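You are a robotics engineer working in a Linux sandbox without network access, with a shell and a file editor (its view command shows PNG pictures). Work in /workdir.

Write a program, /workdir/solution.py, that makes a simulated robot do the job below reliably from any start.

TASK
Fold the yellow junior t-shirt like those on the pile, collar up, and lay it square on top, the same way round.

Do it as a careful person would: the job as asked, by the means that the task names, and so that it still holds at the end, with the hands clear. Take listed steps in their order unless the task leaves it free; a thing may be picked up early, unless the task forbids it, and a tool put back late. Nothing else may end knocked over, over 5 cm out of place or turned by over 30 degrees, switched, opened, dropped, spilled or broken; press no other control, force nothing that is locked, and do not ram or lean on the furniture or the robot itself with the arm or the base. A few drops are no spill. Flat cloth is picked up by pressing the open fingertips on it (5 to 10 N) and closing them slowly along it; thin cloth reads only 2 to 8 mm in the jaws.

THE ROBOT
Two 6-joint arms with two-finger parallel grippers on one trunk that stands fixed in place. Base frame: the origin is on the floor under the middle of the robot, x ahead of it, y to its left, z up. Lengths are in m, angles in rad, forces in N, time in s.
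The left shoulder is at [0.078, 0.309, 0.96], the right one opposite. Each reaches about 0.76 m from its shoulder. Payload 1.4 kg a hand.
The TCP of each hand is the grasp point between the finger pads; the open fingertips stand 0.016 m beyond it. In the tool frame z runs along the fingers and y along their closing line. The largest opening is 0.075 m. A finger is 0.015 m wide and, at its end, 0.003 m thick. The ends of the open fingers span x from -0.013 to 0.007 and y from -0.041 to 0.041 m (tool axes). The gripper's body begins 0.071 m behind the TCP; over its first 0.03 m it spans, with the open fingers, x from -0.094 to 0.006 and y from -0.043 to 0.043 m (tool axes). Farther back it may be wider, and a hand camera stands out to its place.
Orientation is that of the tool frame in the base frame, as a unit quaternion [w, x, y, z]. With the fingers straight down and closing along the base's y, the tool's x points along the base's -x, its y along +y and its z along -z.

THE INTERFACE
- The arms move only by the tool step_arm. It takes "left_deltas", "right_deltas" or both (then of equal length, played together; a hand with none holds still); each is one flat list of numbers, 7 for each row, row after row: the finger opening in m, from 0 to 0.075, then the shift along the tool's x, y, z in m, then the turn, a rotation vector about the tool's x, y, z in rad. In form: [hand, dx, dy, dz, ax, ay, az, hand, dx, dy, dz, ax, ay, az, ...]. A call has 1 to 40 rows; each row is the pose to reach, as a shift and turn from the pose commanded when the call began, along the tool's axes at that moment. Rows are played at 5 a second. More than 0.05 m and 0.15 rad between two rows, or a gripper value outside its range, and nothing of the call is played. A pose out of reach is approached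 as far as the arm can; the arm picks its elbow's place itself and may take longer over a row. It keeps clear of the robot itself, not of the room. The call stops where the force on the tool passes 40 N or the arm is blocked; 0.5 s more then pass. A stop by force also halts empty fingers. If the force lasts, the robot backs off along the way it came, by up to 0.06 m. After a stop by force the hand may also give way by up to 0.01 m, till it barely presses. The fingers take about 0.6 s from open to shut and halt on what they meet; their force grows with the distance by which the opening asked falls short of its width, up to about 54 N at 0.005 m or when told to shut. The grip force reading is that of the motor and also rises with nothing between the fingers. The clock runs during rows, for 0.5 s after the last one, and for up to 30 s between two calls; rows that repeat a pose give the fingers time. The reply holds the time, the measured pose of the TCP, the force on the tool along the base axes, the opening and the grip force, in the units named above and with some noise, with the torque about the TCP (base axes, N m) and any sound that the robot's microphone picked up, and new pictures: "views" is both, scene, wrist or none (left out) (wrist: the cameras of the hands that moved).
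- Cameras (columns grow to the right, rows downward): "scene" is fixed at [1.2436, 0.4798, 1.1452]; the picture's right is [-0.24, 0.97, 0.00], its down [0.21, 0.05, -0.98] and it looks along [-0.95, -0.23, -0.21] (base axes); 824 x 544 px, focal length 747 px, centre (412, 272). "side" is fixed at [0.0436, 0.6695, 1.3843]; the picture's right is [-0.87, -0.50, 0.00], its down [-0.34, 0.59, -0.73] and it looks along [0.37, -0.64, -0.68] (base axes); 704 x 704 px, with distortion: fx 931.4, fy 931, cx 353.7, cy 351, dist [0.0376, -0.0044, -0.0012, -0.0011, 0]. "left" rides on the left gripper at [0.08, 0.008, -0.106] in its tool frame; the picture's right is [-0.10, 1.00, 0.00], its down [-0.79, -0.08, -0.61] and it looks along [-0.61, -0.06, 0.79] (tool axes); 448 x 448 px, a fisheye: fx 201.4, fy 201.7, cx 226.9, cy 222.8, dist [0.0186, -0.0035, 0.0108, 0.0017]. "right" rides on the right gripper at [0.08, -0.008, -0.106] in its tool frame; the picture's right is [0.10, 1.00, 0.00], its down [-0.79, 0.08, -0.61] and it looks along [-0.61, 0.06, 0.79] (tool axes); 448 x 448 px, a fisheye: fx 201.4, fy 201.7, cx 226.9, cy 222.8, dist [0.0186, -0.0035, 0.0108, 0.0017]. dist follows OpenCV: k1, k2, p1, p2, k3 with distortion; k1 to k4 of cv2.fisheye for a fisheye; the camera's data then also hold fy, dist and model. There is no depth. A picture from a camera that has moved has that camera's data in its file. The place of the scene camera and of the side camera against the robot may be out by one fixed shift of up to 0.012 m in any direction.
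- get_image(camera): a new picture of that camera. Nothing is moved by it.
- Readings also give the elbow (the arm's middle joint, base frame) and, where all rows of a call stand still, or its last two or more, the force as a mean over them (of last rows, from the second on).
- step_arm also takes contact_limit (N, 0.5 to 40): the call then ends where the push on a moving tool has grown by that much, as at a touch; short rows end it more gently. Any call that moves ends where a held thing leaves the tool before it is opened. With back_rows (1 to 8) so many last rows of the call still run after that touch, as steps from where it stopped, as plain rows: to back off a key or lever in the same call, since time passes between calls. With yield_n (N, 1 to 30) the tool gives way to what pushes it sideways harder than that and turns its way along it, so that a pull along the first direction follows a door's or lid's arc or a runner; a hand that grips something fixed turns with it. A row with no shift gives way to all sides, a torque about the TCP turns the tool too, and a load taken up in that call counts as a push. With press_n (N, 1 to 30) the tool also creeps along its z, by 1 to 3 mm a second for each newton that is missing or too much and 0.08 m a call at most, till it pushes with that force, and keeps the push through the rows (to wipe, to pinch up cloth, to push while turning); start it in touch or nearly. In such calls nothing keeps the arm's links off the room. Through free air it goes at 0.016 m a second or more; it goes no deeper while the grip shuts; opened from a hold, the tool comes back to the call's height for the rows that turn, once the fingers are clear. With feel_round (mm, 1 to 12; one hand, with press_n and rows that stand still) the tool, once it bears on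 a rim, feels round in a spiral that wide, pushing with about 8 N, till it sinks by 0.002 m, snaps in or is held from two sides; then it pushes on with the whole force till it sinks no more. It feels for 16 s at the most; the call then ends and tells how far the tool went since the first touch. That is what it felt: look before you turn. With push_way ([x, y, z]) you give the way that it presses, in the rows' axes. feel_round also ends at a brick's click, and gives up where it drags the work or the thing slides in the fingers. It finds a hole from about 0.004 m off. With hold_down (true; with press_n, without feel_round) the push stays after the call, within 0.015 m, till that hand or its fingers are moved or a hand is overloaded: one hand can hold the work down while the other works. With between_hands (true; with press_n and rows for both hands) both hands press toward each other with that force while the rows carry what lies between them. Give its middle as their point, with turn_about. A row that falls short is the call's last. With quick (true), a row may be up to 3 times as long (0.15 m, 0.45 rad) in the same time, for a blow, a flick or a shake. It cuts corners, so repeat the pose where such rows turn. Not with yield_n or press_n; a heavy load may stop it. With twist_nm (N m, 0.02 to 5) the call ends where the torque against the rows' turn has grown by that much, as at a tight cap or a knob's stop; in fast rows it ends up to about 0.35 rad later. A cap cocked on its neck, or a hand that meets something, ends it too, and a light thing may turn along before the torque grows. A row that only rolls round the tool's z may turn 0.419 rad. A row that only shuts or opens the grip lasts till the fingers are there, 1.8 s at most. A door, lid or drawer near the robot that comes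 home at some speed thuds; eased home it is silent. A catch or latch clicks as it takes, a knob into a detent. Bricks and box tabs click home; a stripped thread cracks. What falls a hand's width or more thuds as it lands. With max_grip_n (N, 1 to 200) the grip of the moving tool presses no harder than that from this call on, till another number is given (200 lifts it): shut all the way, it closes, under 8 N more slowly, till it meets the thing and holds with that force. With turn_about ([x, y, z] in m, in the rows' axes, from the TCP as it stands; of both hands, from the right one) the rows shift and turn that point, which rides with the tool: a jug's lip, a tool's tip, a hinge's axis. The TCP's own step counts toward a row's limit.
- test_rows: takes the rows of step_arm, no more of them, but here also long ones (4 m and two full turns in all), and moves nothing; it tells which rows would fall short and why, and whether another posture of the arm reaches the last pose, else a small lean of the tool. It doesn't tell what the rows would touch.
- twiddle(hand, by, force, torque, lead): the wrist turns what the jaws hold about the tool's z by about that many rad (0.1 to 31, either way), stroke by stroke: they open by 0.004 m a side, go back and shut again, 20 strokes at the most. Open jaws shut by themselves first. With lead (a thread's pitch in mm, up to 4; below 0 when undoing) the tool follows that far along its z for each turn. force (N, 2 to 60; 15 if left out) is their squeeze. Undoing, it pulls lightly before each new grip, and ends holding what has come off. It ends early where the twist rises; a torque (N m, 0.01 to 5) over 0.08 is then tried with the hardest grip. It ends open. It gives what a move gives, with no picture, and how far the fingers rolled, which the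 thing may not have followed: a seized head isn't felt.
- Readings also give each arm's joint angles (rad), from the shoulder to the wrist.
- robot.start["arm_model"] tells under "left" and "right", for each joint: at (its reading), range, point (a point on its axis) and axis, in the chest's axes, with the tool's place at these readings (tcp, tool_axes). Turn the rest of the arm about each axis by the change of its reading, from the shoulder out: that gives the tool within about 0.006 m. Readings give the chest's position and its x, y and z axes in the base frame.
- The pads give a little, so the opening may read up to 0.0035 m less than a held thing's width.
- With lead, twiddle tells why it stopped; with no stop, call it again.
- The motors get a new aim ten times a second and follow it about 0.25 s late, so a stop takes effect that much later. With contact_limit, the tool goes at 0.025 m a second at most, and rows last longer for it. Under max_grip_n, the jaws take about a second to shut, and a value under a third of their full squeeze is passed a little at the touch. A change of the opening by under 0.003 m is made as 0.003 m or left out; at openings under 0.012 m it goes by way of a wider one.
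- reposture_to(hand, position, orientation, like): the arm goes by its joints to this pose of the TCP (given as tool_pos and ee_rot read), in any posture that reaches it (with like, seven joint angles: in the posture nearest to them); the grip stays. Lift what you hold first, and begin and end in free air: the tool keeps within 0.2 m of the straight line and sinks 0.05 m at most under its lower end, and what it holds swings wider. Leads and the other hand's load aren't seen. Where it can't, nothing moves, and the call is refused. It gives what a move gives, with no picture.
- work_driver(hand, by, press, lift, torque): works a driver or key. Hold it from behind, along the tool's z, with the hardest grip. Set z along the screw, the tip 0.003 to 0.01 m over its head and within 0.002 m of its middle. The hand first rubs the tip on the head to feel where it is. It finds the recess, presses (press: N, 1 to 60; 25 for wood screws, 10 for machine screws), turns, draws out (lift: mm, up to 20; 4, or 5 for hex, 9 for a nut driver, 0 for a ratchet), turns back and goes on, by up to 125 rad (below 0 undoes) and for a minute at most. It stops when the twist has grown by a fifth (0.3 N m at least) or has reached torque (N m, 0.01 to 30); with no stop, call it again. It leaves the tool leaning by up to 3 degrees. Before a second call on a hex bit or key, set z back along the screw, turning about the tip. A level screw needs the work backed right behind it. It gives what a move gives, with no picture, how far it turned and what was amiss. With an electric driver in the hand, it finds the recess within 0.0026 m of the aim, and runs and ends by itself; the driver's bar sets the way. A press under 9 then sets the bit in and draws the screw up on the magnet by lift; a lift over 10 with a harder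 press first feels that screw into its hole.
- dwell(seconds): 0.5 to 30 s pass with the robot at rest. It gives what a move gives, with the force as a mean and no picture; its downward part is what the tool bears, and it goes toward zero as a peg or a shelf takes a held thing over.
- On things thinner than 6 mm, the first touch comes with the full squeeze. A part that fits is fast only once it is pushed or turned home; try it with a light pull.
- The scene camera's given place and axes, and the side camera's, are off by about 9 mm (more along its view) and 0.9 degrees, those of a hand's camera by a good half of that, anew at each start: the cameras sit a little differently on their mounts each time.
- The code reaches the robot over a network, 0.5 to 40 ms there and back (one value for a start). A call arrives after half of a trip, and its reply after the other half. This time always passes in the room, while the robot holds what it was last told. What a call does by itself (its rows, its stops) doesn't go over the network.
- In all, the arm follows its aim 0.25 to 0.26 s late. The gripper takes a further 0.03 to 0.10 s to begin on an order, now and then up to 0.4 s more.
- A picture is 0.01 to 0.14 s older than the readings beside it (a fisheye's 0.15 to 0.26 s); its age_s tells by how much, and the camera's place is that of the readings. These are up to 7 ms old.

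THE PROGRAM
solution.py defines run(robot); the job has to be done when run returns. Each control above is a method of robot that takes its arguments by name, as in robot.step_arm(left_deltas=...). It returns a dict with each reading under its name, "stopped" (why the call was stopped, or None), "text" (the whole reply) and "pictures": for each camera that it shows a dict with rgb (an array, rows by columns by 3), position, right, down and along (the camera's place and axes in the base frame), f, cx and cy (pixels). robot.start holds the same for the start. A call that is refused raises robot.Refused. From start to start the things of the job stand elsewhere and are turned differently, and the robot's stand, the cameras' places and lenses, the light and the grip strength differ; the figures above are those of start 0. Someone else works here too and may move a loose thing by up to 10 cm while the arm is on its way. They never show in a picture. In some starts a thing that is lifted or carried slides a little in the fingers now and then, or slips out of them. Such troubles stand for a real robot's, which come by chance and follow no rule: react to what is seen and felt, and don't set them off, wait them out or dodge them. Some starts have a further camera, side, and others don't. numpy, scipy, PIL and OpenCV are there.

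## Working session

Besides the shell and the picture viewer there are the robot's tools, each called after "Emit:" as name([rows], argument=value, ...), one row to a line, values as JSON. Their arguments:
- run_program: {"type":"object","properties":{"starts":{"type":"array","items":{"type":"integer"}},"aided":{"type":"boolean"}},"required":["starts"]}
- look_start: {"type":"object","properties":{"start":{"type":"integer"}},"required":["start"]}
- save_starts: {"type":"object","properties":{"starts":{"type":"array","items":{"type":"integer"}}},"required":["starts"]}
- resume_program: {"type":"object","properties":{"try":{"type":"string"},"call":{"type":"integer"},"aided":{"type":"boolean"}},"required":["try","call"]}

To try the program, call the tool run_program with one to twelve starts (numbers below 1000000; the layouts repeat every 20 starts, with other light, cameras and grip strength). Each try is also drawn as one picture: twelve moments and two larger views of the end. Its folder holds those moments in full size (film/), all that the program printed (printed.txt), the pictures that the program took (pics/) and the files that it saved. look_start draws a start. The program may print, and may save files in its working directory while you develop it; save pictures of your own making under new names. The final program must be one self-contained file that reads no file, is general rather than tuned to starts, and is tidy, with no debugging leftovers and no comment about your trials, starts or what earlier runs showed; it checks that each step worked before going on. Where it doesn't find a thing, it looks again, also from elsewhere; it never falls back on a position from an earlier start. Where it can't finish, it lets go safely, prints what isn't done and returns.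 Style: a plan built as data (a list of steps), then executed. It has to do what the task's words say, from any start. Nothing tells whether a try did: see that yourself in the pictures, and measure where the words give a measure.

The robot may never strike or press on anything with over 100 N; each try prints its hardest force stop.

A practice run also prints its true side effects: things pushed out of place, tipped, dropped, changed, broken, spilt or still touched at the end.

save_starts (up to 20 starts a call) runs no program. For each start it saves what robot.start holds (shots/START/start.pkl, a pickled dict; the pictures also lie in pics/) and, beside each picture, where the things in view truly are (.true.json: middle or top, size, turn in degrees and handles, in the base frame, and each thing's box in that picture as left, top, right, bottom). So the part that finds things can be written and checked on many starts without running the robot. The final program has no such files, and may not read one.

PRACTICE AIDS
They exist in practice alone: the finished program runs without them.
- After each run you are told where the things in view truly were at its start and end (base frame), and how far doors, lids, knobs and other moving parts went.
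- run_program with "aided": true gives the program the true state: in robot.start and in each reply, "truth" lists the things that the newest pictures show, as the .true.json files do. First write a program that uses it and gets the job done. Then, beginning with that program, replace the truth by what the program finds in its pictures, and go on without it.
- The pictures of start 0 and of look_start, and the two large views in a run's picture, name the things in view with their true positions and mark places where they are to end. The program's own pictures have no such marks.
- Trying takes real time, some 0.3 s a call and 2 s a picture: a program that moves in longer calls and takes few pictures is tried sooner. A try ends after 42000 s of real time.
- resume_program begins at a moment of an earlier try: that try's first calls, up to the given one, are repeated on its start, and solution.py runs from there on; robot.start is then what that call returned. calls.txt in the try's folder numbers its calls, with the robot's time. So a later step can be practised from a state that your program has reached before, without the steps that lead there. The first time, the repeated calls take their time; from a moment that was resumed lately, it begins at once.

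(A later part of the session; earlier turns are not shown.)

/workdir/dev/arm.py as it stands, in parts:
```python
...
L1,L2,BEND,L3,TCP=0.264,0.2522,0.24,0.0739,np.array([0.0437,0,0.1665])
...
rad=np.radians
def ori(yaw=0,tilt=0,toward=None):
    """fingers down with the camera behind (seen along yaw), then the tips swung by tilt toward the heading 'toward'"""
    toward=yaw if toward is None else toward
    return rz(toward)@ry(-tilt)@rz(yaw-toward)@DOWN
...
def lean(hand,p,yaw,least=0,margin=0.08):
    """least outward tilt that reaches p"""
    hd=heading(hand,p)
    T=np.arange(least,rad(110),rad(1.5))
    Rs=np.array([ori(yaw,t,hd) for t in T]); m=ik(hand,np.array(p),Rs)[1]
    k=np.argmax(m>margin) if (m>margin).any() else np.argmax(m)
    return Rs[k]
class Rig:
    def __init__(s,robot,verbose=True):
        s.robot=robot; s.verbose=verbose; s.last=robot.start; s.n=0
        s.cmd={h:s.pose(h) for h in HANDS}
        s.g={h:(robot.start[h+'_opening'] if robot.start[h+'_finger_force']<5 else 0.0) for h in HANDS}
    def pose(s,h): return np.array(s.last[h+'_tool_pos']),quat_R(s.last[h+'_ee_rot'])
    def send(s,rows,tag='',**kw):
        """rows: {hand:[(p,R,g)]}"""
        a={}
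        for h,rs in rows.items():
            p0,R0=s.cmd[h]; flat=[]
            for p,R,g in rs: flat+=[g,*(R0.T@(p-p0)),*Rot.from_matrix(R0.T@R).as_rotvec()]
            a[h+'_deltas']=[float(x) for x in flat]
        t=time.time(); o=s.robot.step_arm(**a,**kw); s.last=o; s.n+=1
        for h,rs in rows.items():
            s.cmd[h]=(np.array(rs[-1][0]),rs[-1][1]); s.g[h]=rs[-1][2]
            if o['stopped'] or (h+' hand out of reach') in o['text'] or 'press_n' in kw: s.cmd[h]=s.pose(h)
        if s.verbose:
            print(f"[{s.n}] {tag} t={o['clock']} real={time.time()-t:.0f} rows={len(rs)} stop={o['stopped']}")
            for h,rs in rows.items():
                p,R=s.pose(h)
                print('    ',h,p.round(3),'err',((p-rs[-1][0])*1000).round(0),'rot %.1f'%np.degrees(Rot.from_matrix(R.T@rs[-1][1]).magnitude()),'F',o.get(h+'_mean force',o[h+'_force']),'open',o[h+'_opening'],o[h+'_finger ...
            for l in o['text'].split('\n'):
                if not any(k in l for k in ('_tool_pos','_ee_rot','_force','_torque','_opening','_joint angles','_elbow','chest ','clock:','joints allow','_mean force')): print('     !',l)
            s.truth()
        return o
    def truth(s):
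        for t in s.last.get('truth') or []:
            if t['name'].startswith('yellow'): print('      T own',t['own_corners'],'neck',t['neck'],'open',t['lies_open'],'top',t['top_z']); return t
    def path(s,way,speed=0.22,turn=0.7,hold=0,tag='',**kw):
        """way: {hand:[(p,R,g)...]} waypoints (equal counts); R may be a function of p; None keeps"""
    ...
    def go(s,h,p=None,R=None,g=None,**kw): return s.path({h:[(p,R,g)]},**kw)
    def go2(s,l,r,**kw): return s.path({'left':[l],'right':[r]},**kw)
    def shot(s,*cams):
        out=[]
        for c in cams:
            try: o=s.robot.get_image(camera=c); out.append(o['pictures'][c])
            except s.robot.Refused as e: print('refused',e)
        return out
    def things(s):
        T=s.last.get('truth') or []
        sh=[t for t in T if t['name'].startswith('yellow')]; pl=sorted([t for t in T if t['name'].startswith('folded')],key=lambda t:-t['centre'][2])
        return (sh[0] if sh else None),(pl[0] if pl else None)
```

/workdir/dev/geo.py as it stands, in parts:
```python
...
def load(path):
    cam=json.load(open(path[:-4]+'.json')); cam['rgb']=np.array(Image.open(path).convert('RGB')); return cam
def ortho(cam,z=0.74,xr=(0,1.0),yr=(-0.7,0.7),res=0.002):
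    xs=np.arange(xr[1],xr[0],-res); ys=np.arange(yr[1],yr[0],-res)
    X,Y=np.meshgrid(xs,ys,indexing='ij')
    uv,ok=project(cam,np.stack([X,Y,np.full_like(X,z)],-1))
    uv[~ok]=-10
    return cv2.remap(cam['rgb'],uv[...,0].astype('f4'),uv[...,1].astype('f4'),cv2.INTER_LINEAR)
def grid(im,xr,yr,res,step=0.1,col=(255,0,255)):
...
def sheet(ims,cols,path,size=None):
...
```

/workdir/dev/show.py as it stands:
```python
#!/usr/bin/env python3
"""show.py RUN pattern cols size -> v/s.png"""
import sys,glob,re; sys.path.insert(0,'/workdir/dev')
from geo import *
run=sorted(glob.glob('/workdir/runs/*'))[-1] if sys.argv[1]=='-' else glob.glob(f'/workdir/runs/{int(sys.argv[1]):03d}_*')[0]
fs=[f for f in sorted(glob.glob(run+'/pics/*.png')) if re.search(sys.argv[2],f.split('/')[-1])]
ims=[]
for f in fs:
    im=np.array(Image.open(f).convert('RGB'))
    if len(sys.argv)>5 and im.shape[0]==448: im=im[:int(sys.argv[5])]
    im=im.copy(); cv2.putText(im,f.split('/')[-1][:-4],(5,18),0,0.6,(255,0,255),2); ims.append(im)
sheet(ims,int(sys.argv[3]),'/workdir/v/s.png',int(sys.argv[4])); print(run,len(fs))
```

View /workdir/v/s.png

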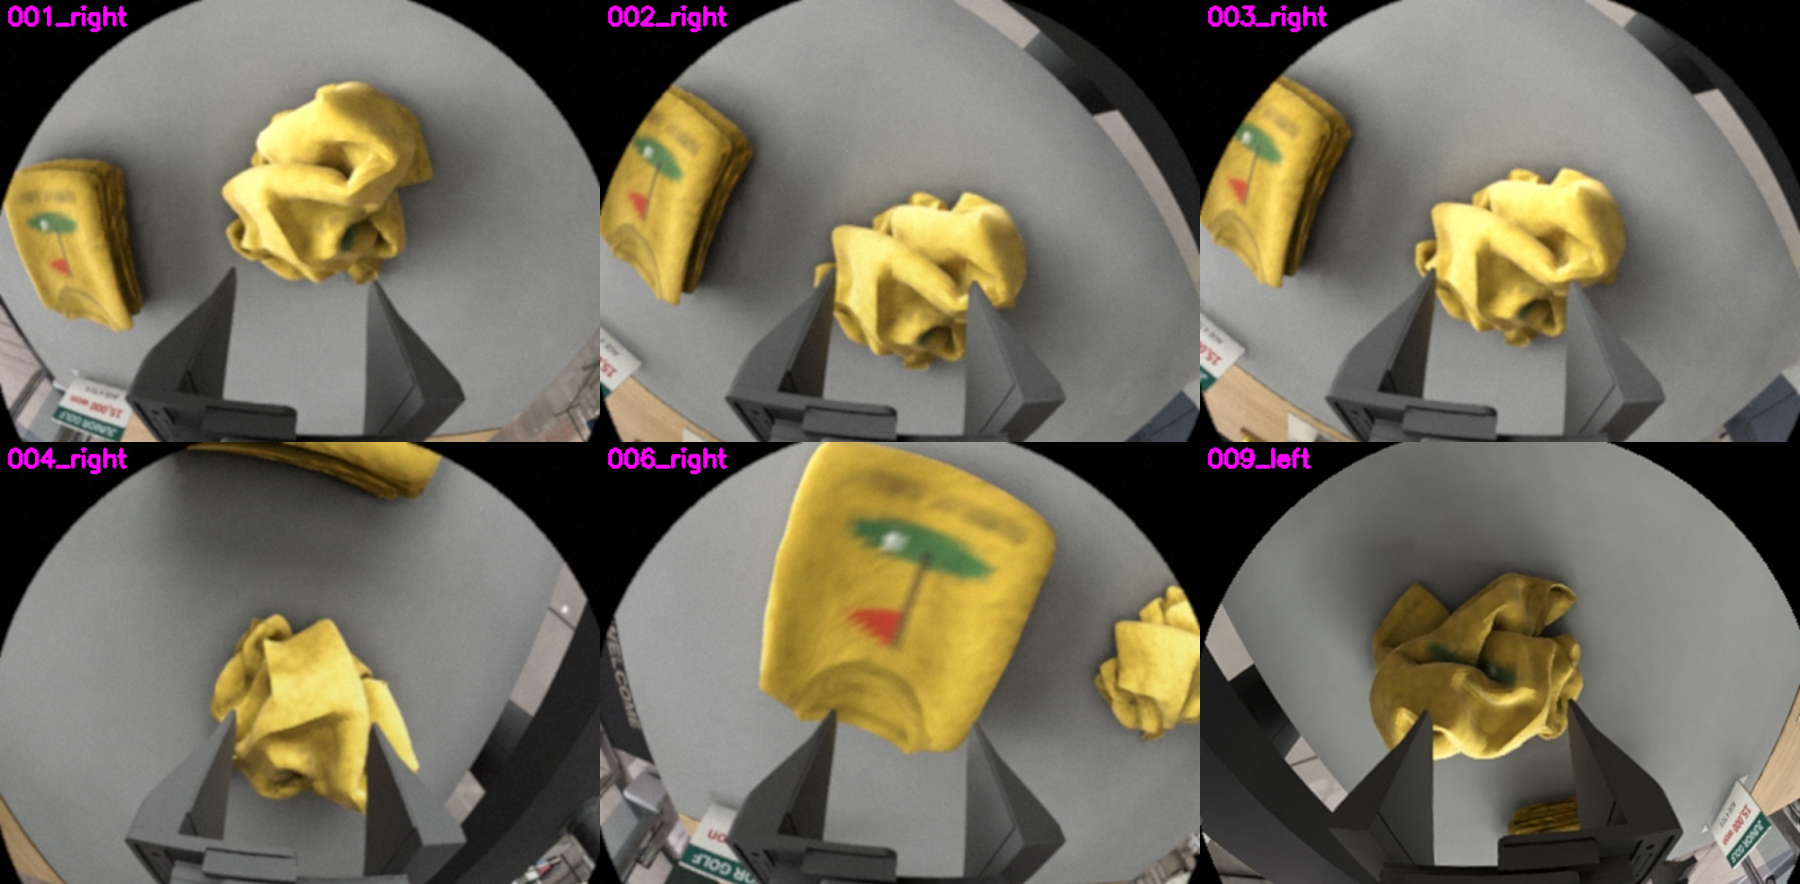

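```bash
cd /workdir/dev; python3 -c "
from geo import *
ims=[]
for s,c in [(13,'side'),(9,'side'),(11,'side'),(1,'side'),(19,'side'),(18,'side')]:
    cam=load(f'../shots/{s}/pics/000_{c}.png'); t=[t for t in json.load(open(f'../shots/{s}/pics/000_{c}.true.json'))['things'] if t['name'].startswith('yel')][0]
    ce=t['centre']; xr=(ce[0]-.15,ce[0]+.15); yr=(ce[1]-.15,ce[1]+.15); res=0.0006
    im=ortho(cam,0.745,xr,yr,res)
    for n,p in zip(['h0','h1','s0','s1','n'],t['own_corners']+[t['neck']]):
        u=(int((yr[1]-p[1])/res),int((xr[1]-p[0])/res)); cv2.circle(im,u,4,(255,0,0),-1); cv2.putText(im,n,u,0,.7,(0,0,255),2)
    ims.append(im)
sheet(ims,3,'../v/s.png')
"
```

```text
(no output)
```

View /workdir/v/s.png

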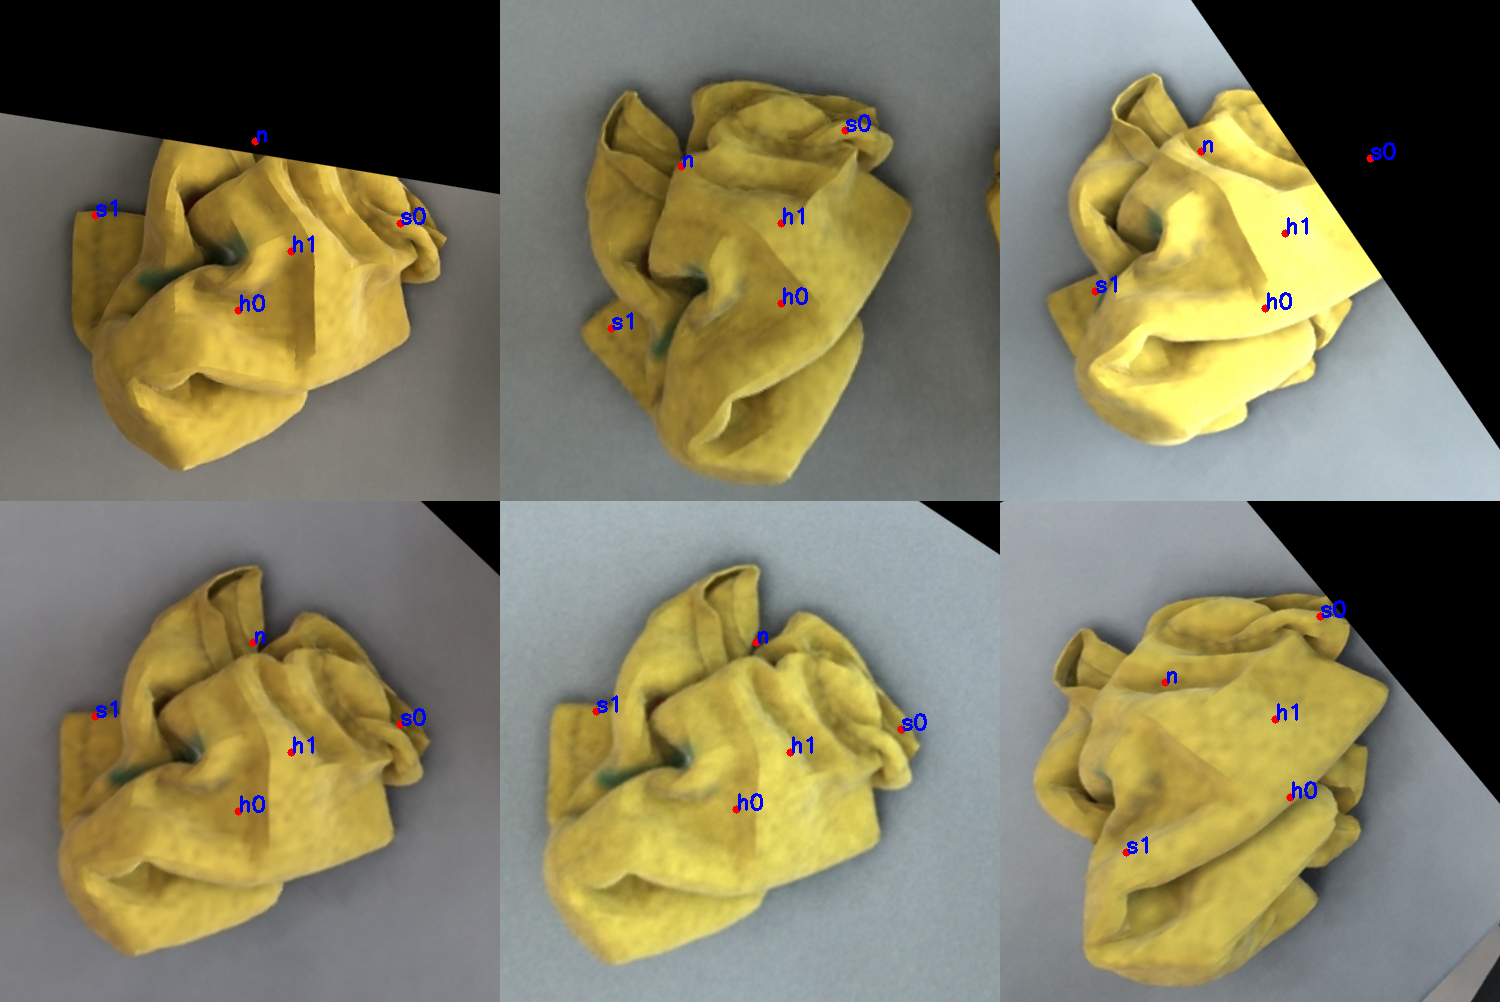

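```bash
cd /workdir; python3 - <<'EOF'
import re
s=open('dev/arm.py').read()
s=s.replace("class Rig:","def log(*a):\n    with open('log.txt','a') as f: print(*a,file=f)\nclass Rig:")
s=s.replace("print(f\"[{s.n}]","log(f\"[{s.n}]").replace("print('    ',h","log('    ',h").replace("print('     !'","log('     !'").replace("print('      T own'","log('      T own'")
s=s.replace("if t['name'].startswith('yellow'): log(","if t['name'].startswith('yellow') and s.tr!=t:\n                s.tr=t; log(").replace("s.n=0","s.n=0; s.tr=None")
open('dev/arm.py','w').write(s)
EOF
cat > solution.py <<'EOF'
import sys; sys.path.insert(0,'/workdir/dev')
from arm import *
def run(robot):
    r=Rig(robot); sh,pl=r.things(); c=np.array(sh['centre'])
    s0,s1=np.array(sh['own_corners'][2]),np.array(sh['own_corners'][3])
    a=s1+[-0.02,0.012,0]; b=s0+[0,0,0]
    Ra=ori(rad(-60)); Rb=ori(rad(40))
    z=lambda p,h:[p[0],p[1],h]
    r.go('left',z(a,0.87),Ra,0.05)
    r.go('left',z(a,0.775),views='wrist')
    p=r.cmd['left'][0]
    r.send({'left':[(p-[0,0,0.01],Ra,0.05)]*5},'press',press_n=6,views='wrist')
    p,R=r.cmd['left']
    r.send({'left':[(p,R,g) for g in (0.04,0.03,0.02,0.01,0,0)]},'close',press_n=6,views='wrist')
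    r.go('left',z(a+[0,0.08,0],0.85),views='wrist')
    sh,pl=r.things(); b=np.array(sh['own_corners'][2])
    r.go('right',z(b,0.87),Rb,0.05)
    r.go('right',z(b,0.785),views='wrist')
    p=r.cmd['right'][0]
    r.send({'right':[(p-[0,0,0.02],Rb,0.05)]*5},'press',press_n=6,views='wrist')
    p,R=r.cmd['right']
    r.send({'right':[(p,R,g) for g in (0.04,0.03,0.02,0.01,0,0)]},'close',press_n=6,views='wrist')
    r.go2(([.42,.17,.92],ori(rad(-10),rad(15)),0),([.42,-.17,.92],ori(rad(10),rad(15)),0),views='both')
    r.go2(([.48,.22,1.25],ori(0,rad(70)),0),([.48,-.22,1.25],ori(0,rad(70)),0),views='both')
    r.shot('side')
EOF
```

```text
(no output)
```

Emit:
run_program(starts=[16], aided=true)

```text
start 16: the program ran to its end; ended at 42 s after 12 calls; force stops 0; side effects: junior tee is still touched; picture: runs/004_start16/film.png
truly, at the start (base frame, m): yellow junior t-shirt middle [0.409, -0.032, 0.77], its own corners (two of the hem, then the upper outer ends) [[0.375, -0.045, 0.742], [0.421, -0.053, 0.742], [0.47, -0.1, 0.741], [0.378, 0.058, 0.741]], the middle of its top edge [0.466, 0.0, 0.741], 21% lying open; folded yellow t-shirt middle [0.485, -0.338, 0.792], turned -94.0 degrees; folded yellow t-shirt middle [0.484, -0.34, 0.771], turned -92.0 degrees; folded yellow t-shirt middle [0.49, -0.347, 0.75], turned -95.0 degrees
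truly, at the end (base frame, m): yellow junior t-shirt middle [0.501, -0.027, 1.14], its own corners (two of the hem, then the upper outer ends) [[0.51, 0.116, 0.949], [0.509, -0.154, 0.938], [0.499, -0.202, 1.194], [0.49, 0.198, 1.244]], the middle of its top edge [0.52, -0.017, 1.142], 15% lying open; folded yellow t-shirt middle [0.485, -0.338, 0.792], turned -94.0 degrees
```

```bash
cd /workdir; cat $(ls -d runs/* | tail -1)/log.txt; dev/show.py - '^0(0[1-9]|1)' 5 380
```

```text
[1]  t=2.2 real=1 rows=8 stop=None
     left [0.358 0.073 0.872] err [0. 3. 3.] rot 0.8 F [-5.1, 4.8, -0.1] open 0.05 0.1
      T own [[0.375, -0.045, 0.742], [0.421, -0.053, 0.742], [0.47, -0.1, 0.741], [0.378, 0.058, 0.741]] neck [0.466, 0.0, 0.741] open 0.21 top 0.843
[2]  t=3.3 real=4 rows=3 stop=None
     left [0.361 0.067 0.784] err [ 3. -3.  8.] rot 0.8 F [-0.1, 0.6, 2.5] open 0.05 0.0
      T own [[0.375, -0.045, 0.742], [0.421, -0.053, 0.742], [0.47, -0.1, 0.741], [0.378, 0.058, 0.741]] neck [0.466, 0.0, 0.741] open 0.21 top 0.827
[3] press t=4.8 real=11 rows=5 stop=None
     left [0.361 0.066 0.76 ] err [ 3. -4. -5.] rot 0.8 F [0.03, 0.69, 2.75] open 0.05 0.0
      T own [[0.375, -0.045, 0.742], [0.421, -0.053, 0.741], [0.47, -0.1, 0.741], [0.378, 0.058, 0.741]] neck [0.466, 0.0, 0.741] open 0.21 top 0.814
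[4] close t=16.8 real=88 rows=6 stop=None
     left [0.36  0.066 0.758] err [-1. -1. -2.] rot 0.3 F [-1.07, 0.93, 8.23] open 0.004 16.5
      T own [[0.376, -0.044, 0.742], [0.422, -0.053, 0.741], [0.47, -0.1, 0.741], [0.369, 0.046, 0.741]] neck [0.467, 0.0, 0.742] open 0.2 top 0.813
[5]  t=17.9 real=9 rows=3 stop=None
     left [0.36  0.151 0.828] err [  2.   1. -22.] rot 0.5 F [3.2, -2.7, -1.3] open 0.004 15.9
      T own [[0.367, -0.021, 0.741], [0.418, -0.045, 0.742], [0.47, -0.1, 0.741], [0.369, 0.131, 0.811]] neck [0.455, 0.017, 0.742] open 0.25 top 0.828
[6]  t=19.4 real=10 rows=5 stop=None
     right [ 0.47  -0.095  0.869] err [ 0.  5. -1.] rot 0.5 F [-10.5, -5.1, -1.7] open 0.05 0.0
      T own [[0.367, -0.021, 0.741], [0.418, -0.045, 0.742], [0.47, -0.1, 0.741], [0.369, 0.132, 0.811]] neck [0.455, 0.017, 0.742] open 0.25 top 0.828
[7]  t=20.4 real=7 rows=2 stop=None
     right [ 0.473 -0.095  0.793] err [3. 5. 8.] rot 1.4 F [1.7, 0.7, 1.7] open 0.05 0.1
[8] press t=21.9 real=12 rows=5 stop=None
     right [ 0.473 -0.095  0.762] err [ 3.  5. -4.] rot 1.1 F [-0.96, -0.22, 2.81] open 0.05 0.1
      T own [[0.367, -0.021, 0.741], [0.418, -0.046, 0.741], [0.47, -0.101, 0.741], [0.369, 0.132, 0.811]] neck [0.455, 0.017, 0.742] open 0.25 top 0.828
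[9] close t=38.0 real=140 rows=6 stop=None
     right [ 0.471 -0.093  0.759] err [-2.  2. -2.] rot 0.7 F [-3.83, -1.1, 7.92] open 0.0086 8.8
      T own [[0.367, -0.021, 0.741], [0.418, -0.046, 0.741], [0.471, -0.099, 0.744], [0.368, 0.133, 0.811]] neck [0.455, 0.017, 0.743] open 0.26 top 0.828
[10]  t=40.0 real=22 rows=7 stop=None
     left [0.414 0.168 0.894] err [ -6.  -2. -26.] rot 2.4 F [0.5, -0.7, -0.9] open 0.004 16.0
     right [ 0.421 -0.167  0.894] err [  1.   3. -27.] rot 2.0 F [3.6, 1.8, -0.7] open 0.005 48.2
      T own [[0.369, -0.021, 0.741], [0.416, -0.062, 0.741], [0.423, -0.171, 0.874], [0.431, 0.159, 0.883]] neck [0.468, -0.033, 0.753] open 0.28 top 0.902
[11]  t=42.1 real=24 rows=8 stop=None
     left [0.48  0.204 1.222] err [ -1. -16. -28.] rot 3.6 F [-2.9, -0.8, -4.8] open 0.004 16.1
     right [ 0.482 -0.203  1.214] err [  2.  17. -36.] rot 3.9 F [-2.5, 0.6, -4.2] open 0.005 47.2
      T own [[0.51, 0.114, 0.948], [0.51, -0.155, 0.938], [0.499, -0.202, 1.194], [0.49, 0.198, 1.243]] neck [0.525, -0.017, 1.143] open 0.16 top 1.261
/workdir/runs/004_start16 14
```

View /workdir/v/s.png

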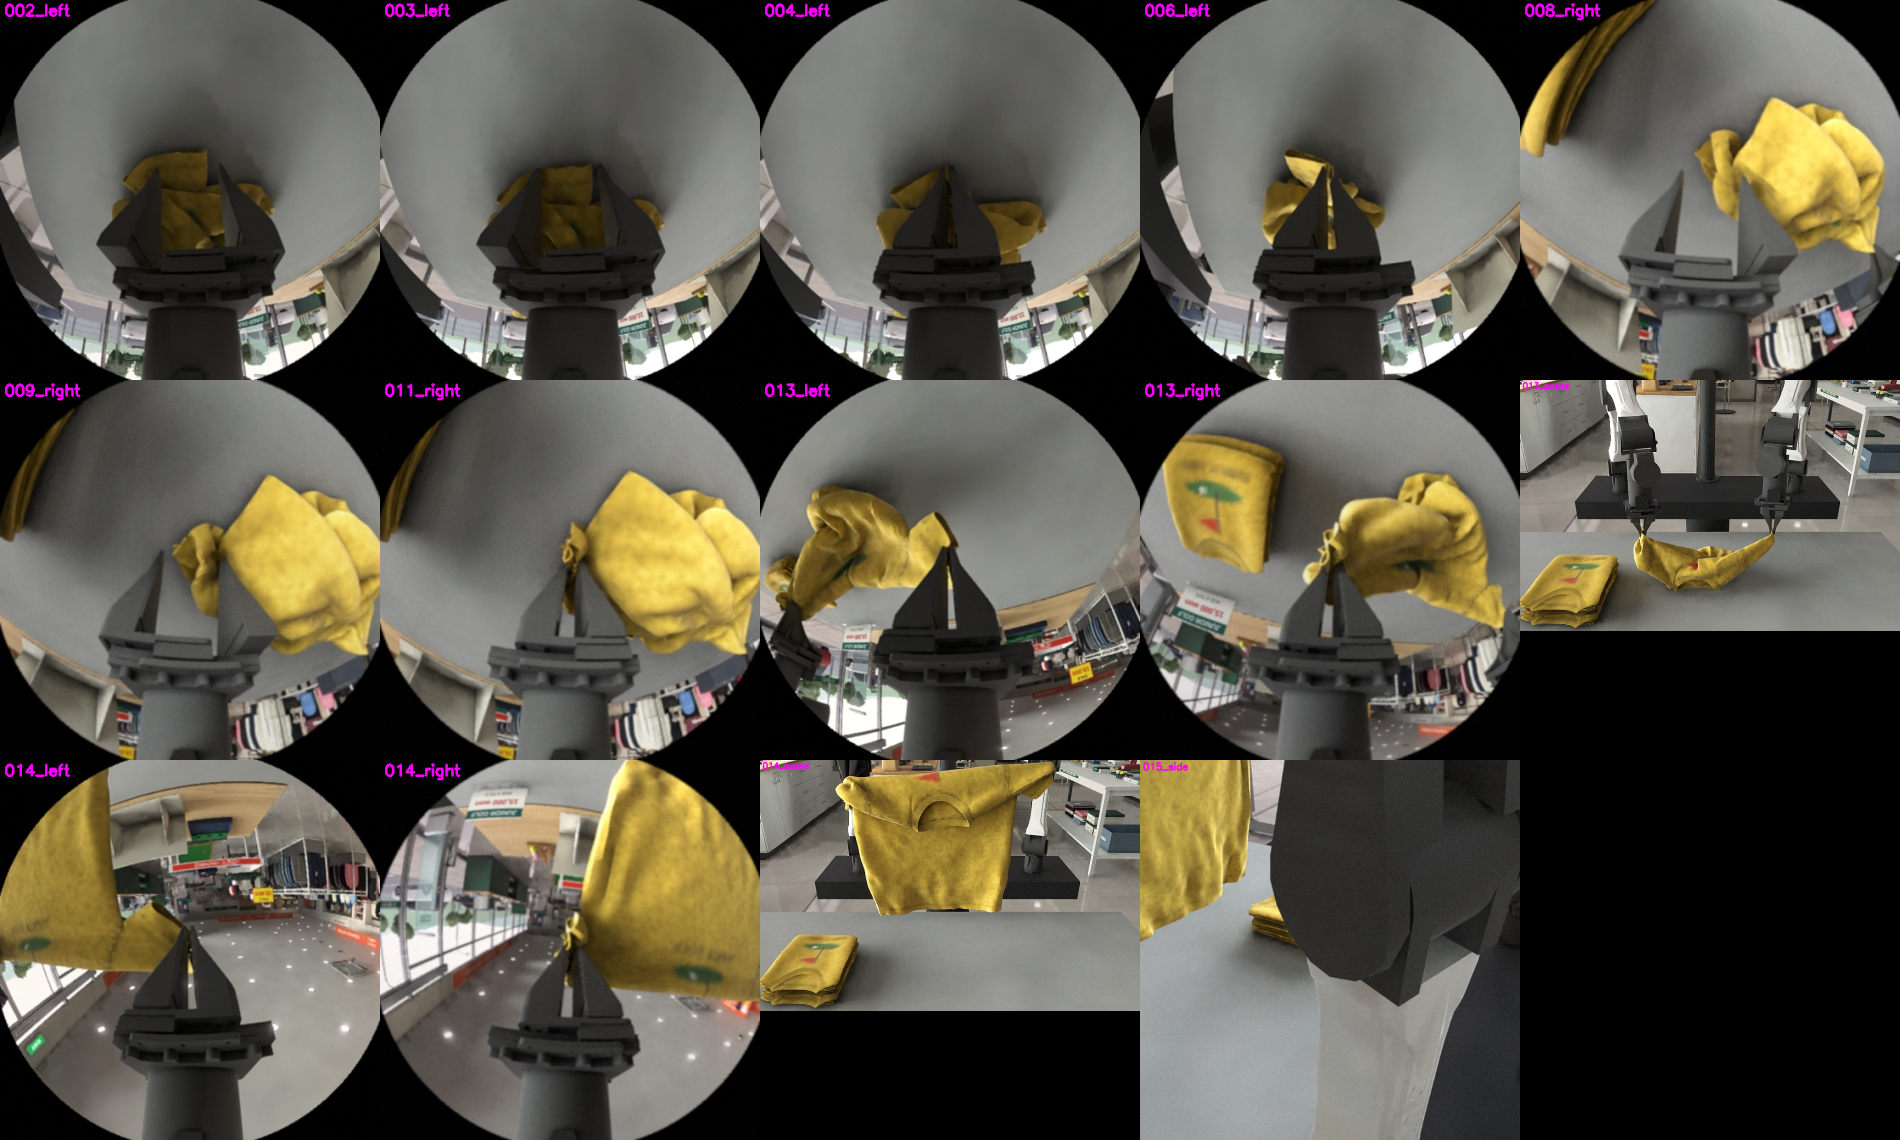

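```bash
cd /workdir
cd dev; python3 -c "
from geo import *
ims=[]
xr=(-0.05,0.95);yr=(-0.45,0.85);res=0.0026
for s in (0,4,6,18):
  for cs in (['right','left'],['scene'],['side']):
    L=[ortho(load(f'../shots/{s}/pics/000_{c}.png'),0.738,xr,yr,res) for c in cs]
    im=np.maximum(L[0],L[-1])
    im=grid(im,xr,yr,res,0.1)
    for y in (.3,-.3):
      for rr in (.6,.7): cv2.circle(im,(int((yr[1]-y)/res),int((xr[1]-.06)/res)),int(rr/res),(255,0,0),1)
    cv2.putText(im,str(s),(30,40),0,0.8,(0,255,0),2)
    ims.append(im)
sheet(ims,3,'../v/s.png')
"
```

```text
(no output)
```

View /workdir/v/s.png

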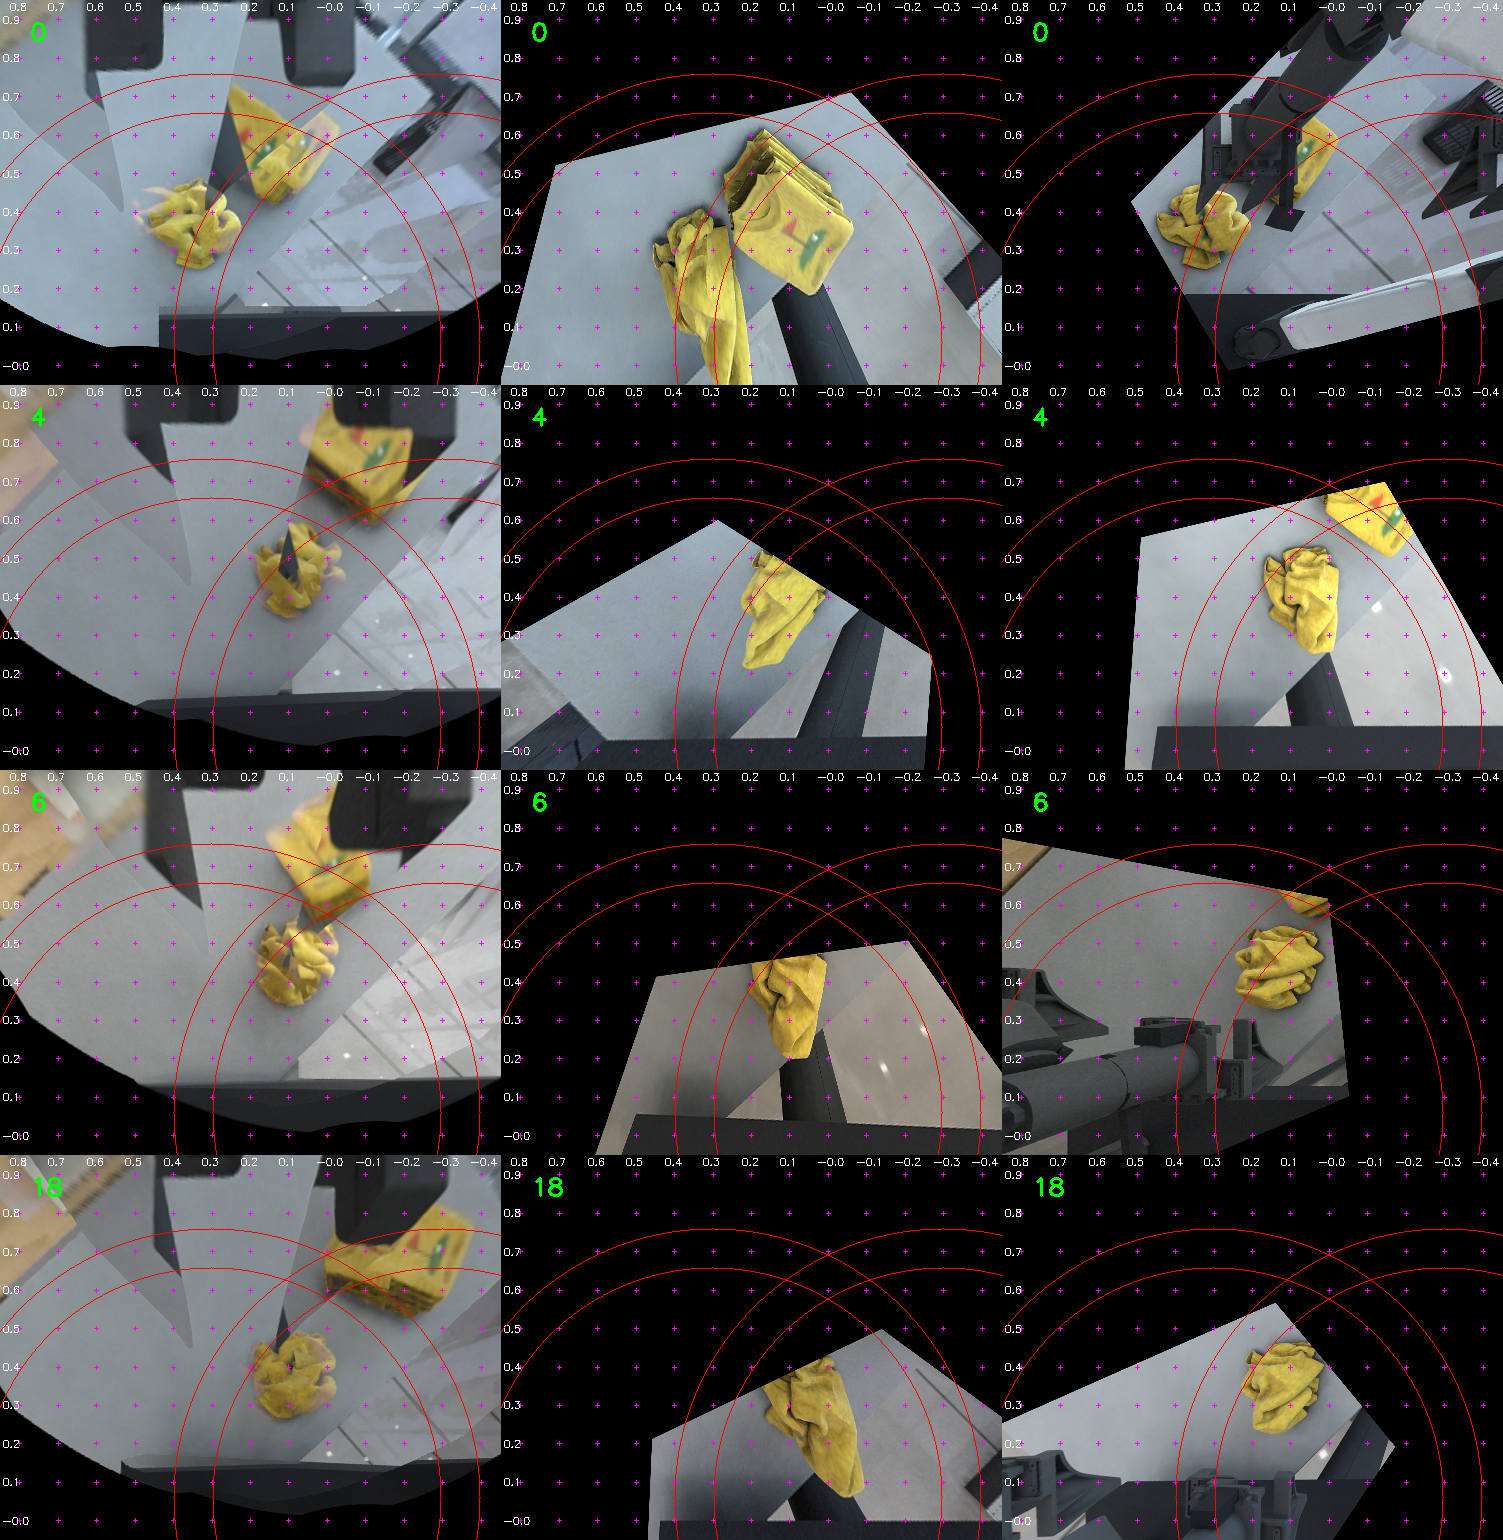

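```bash
cd /workdir; cat runs/004_start16/calls.txt | tail -3
cat > solution.py <<'EOF'
import sys; sys.path.insert(0,'/workdir/dev')
from arm import *
def run(robot):
    r=Rig(robot)
    def both(x,z,t,y0=0.06,w=0.21,g=0): return ([x,y0+w,z],ori(0,rad(t)),g),([x,y0-w,z],ori(0,rad(t)),g)
    W=[both(.62,1.10,62),both(.62,1.04,55),both(.48,.91,25),both(.33,.79,5),both(.28,.775,0)]
    r.path({'left':[w[0] for w in W],'right':[w[1] for w in W]},views='both')
    r.go2(*both(.28,.775,0,g=0.04))
    r.go2(*both(.3,.95,0,g=0.04,w=.25),views='both')
    r.go('left',[.42,.1,.96],ori(0,rad(8)),0.0,views='wrist')
    r.shot('side')
EOF
```

```text
10 40.0 s step_arm
11 42.1 s step_arm
12 42.2 s get_image
```

Emit:
resume_program(try="004_start16", call=12, aided=true)

```text
start 16: the program ran to its end; ended at 51 s after 5 calls; force stops 0; side effects: none; picture: runs/005_start16/film.png
truly, at the start (base frame, m): yellow junior t-shirt middle [0.409, -0.032, 0.77], its own corners (two of the hem, then the upper outer ends) [[0.375, -0.045, 0.742], [0.421, -0.053, 0.742], [0.47, -0.1, 0.741], [0.378, 0.058, 0.741]], the middle of its top edge [0.466, 0.0, 0.741], 21% lying open; folded yellow t-shirt middle [0.485, -0.338, 0.792], turned -94.0 degrees; folded yellow t-shirt middle [0.484, -0.34, 0.771], turned -92.0 degrees; folded yellow t-shirt middle [0.49, -0.347, 0.75], turned -95.0 degrees
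truly, at the end (base frame, m): yellow junior t-shirt middle [0.381, 0.03, 0.749], its own corners (two of the hem, then the upper outer ends) [[0.58, 0.154, 0.742], [0.536, -0.129, 0.748], [0.319, -0.16, 0.748], [0.316, 0.27, 0.748]], the middle of its top edge [0.395, 0.044, 0.746], 62% lying open; folded yellow t-shirt middle [0.485, -0.338, 0.792], turned -94.0 degrees; folded yellow t-shirt middle [0.484, -0.34, 0.771], turned -92.0 degrees; folded yellow t-shirt middle [0.49, -0.347, 0.75], turned -95.0 degrees
```

```bash
cd /workdir; cat $(ls -d runs/* | tail -1)/log.txt; dev/show.py - '^0(0[1-9]|1)' 4 480
```

```text
[1]  t=46.5 real=41 rows=19 stop=None
     left [0.298 0.27  0.778] err [18. -0.  3.] rot 3.6 F [-1.5, -3.0, 0.7] open 0.004 17.4
     right [ 0.308 -0.144  0.779] err [28.  6.  4.] rot 4.8 F [3.0, 3.4, -0.5] open 0.005 47.7
      T own [[0.577, 0.153, 0.742], [0.541, -0.128, 0.748], [0.311, -0.149, 0.759], [0.314, 0.269, 0.762]] neck [0.393, 0.036, 0.746] open 0.58 top 0.785
[2]  t=47.9 real=11 rows=1 stop=None
     left [0.298 0.274 0.778] err [18.  4.  2.] rot 3.1 F [1.69, -0.98, -0.71] open 0.04 0.0
     right [ 0.309 -0.14   0.779] err [29. 10.  4.] rot 5.3 F [-1.15, 0.11, -0.44] open 0.04 0.1
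     ! right hand out of reach, approached as far as the arm can: row 1 (row 1: the arm can't take that pose from this posture; short by 0.0 m and 0.052 rad)
      T own [[0.58, 0.154, 0.742], [0.536, -0.129, 0.748], [0.319, -0.159, 0.748], [0.316, 0.271, 0.748]] neck [0.395, 0.044, 0.746] open 0.62 top 0.778
[3]  t=49.4 real=8 rows=5 stop=None
     left [0.306 0.312 0.949] err [ 7.  2. -1.] rot 2.7 F [0.4, 0.8, -2.4] open 0.04 0.1
     right [ 0.289 -0.202  0.95 ] err [-11. -12.  -0.] rot 1.6 F [-1.9, -0.8, -1.7] open 0.04 0.0
      T own [[0.58, 0.154, 0.742], [0.536, -0.129, 0.748], [0.319, -0.16, 0.748], [0.316, 0.27, 0.748]] neck [0.395, 0.044, 0.746] open 0.62 top 0.781
[4]  t=51.2 real=2 rows=6 stop=None
     left [0.435 0.117 0.971] err [15. 17. 11.] rot 2.9 F [-6.2, 4.0, -3.3] open 0.0 37.8
/workdir/runs/005_start16 7
```

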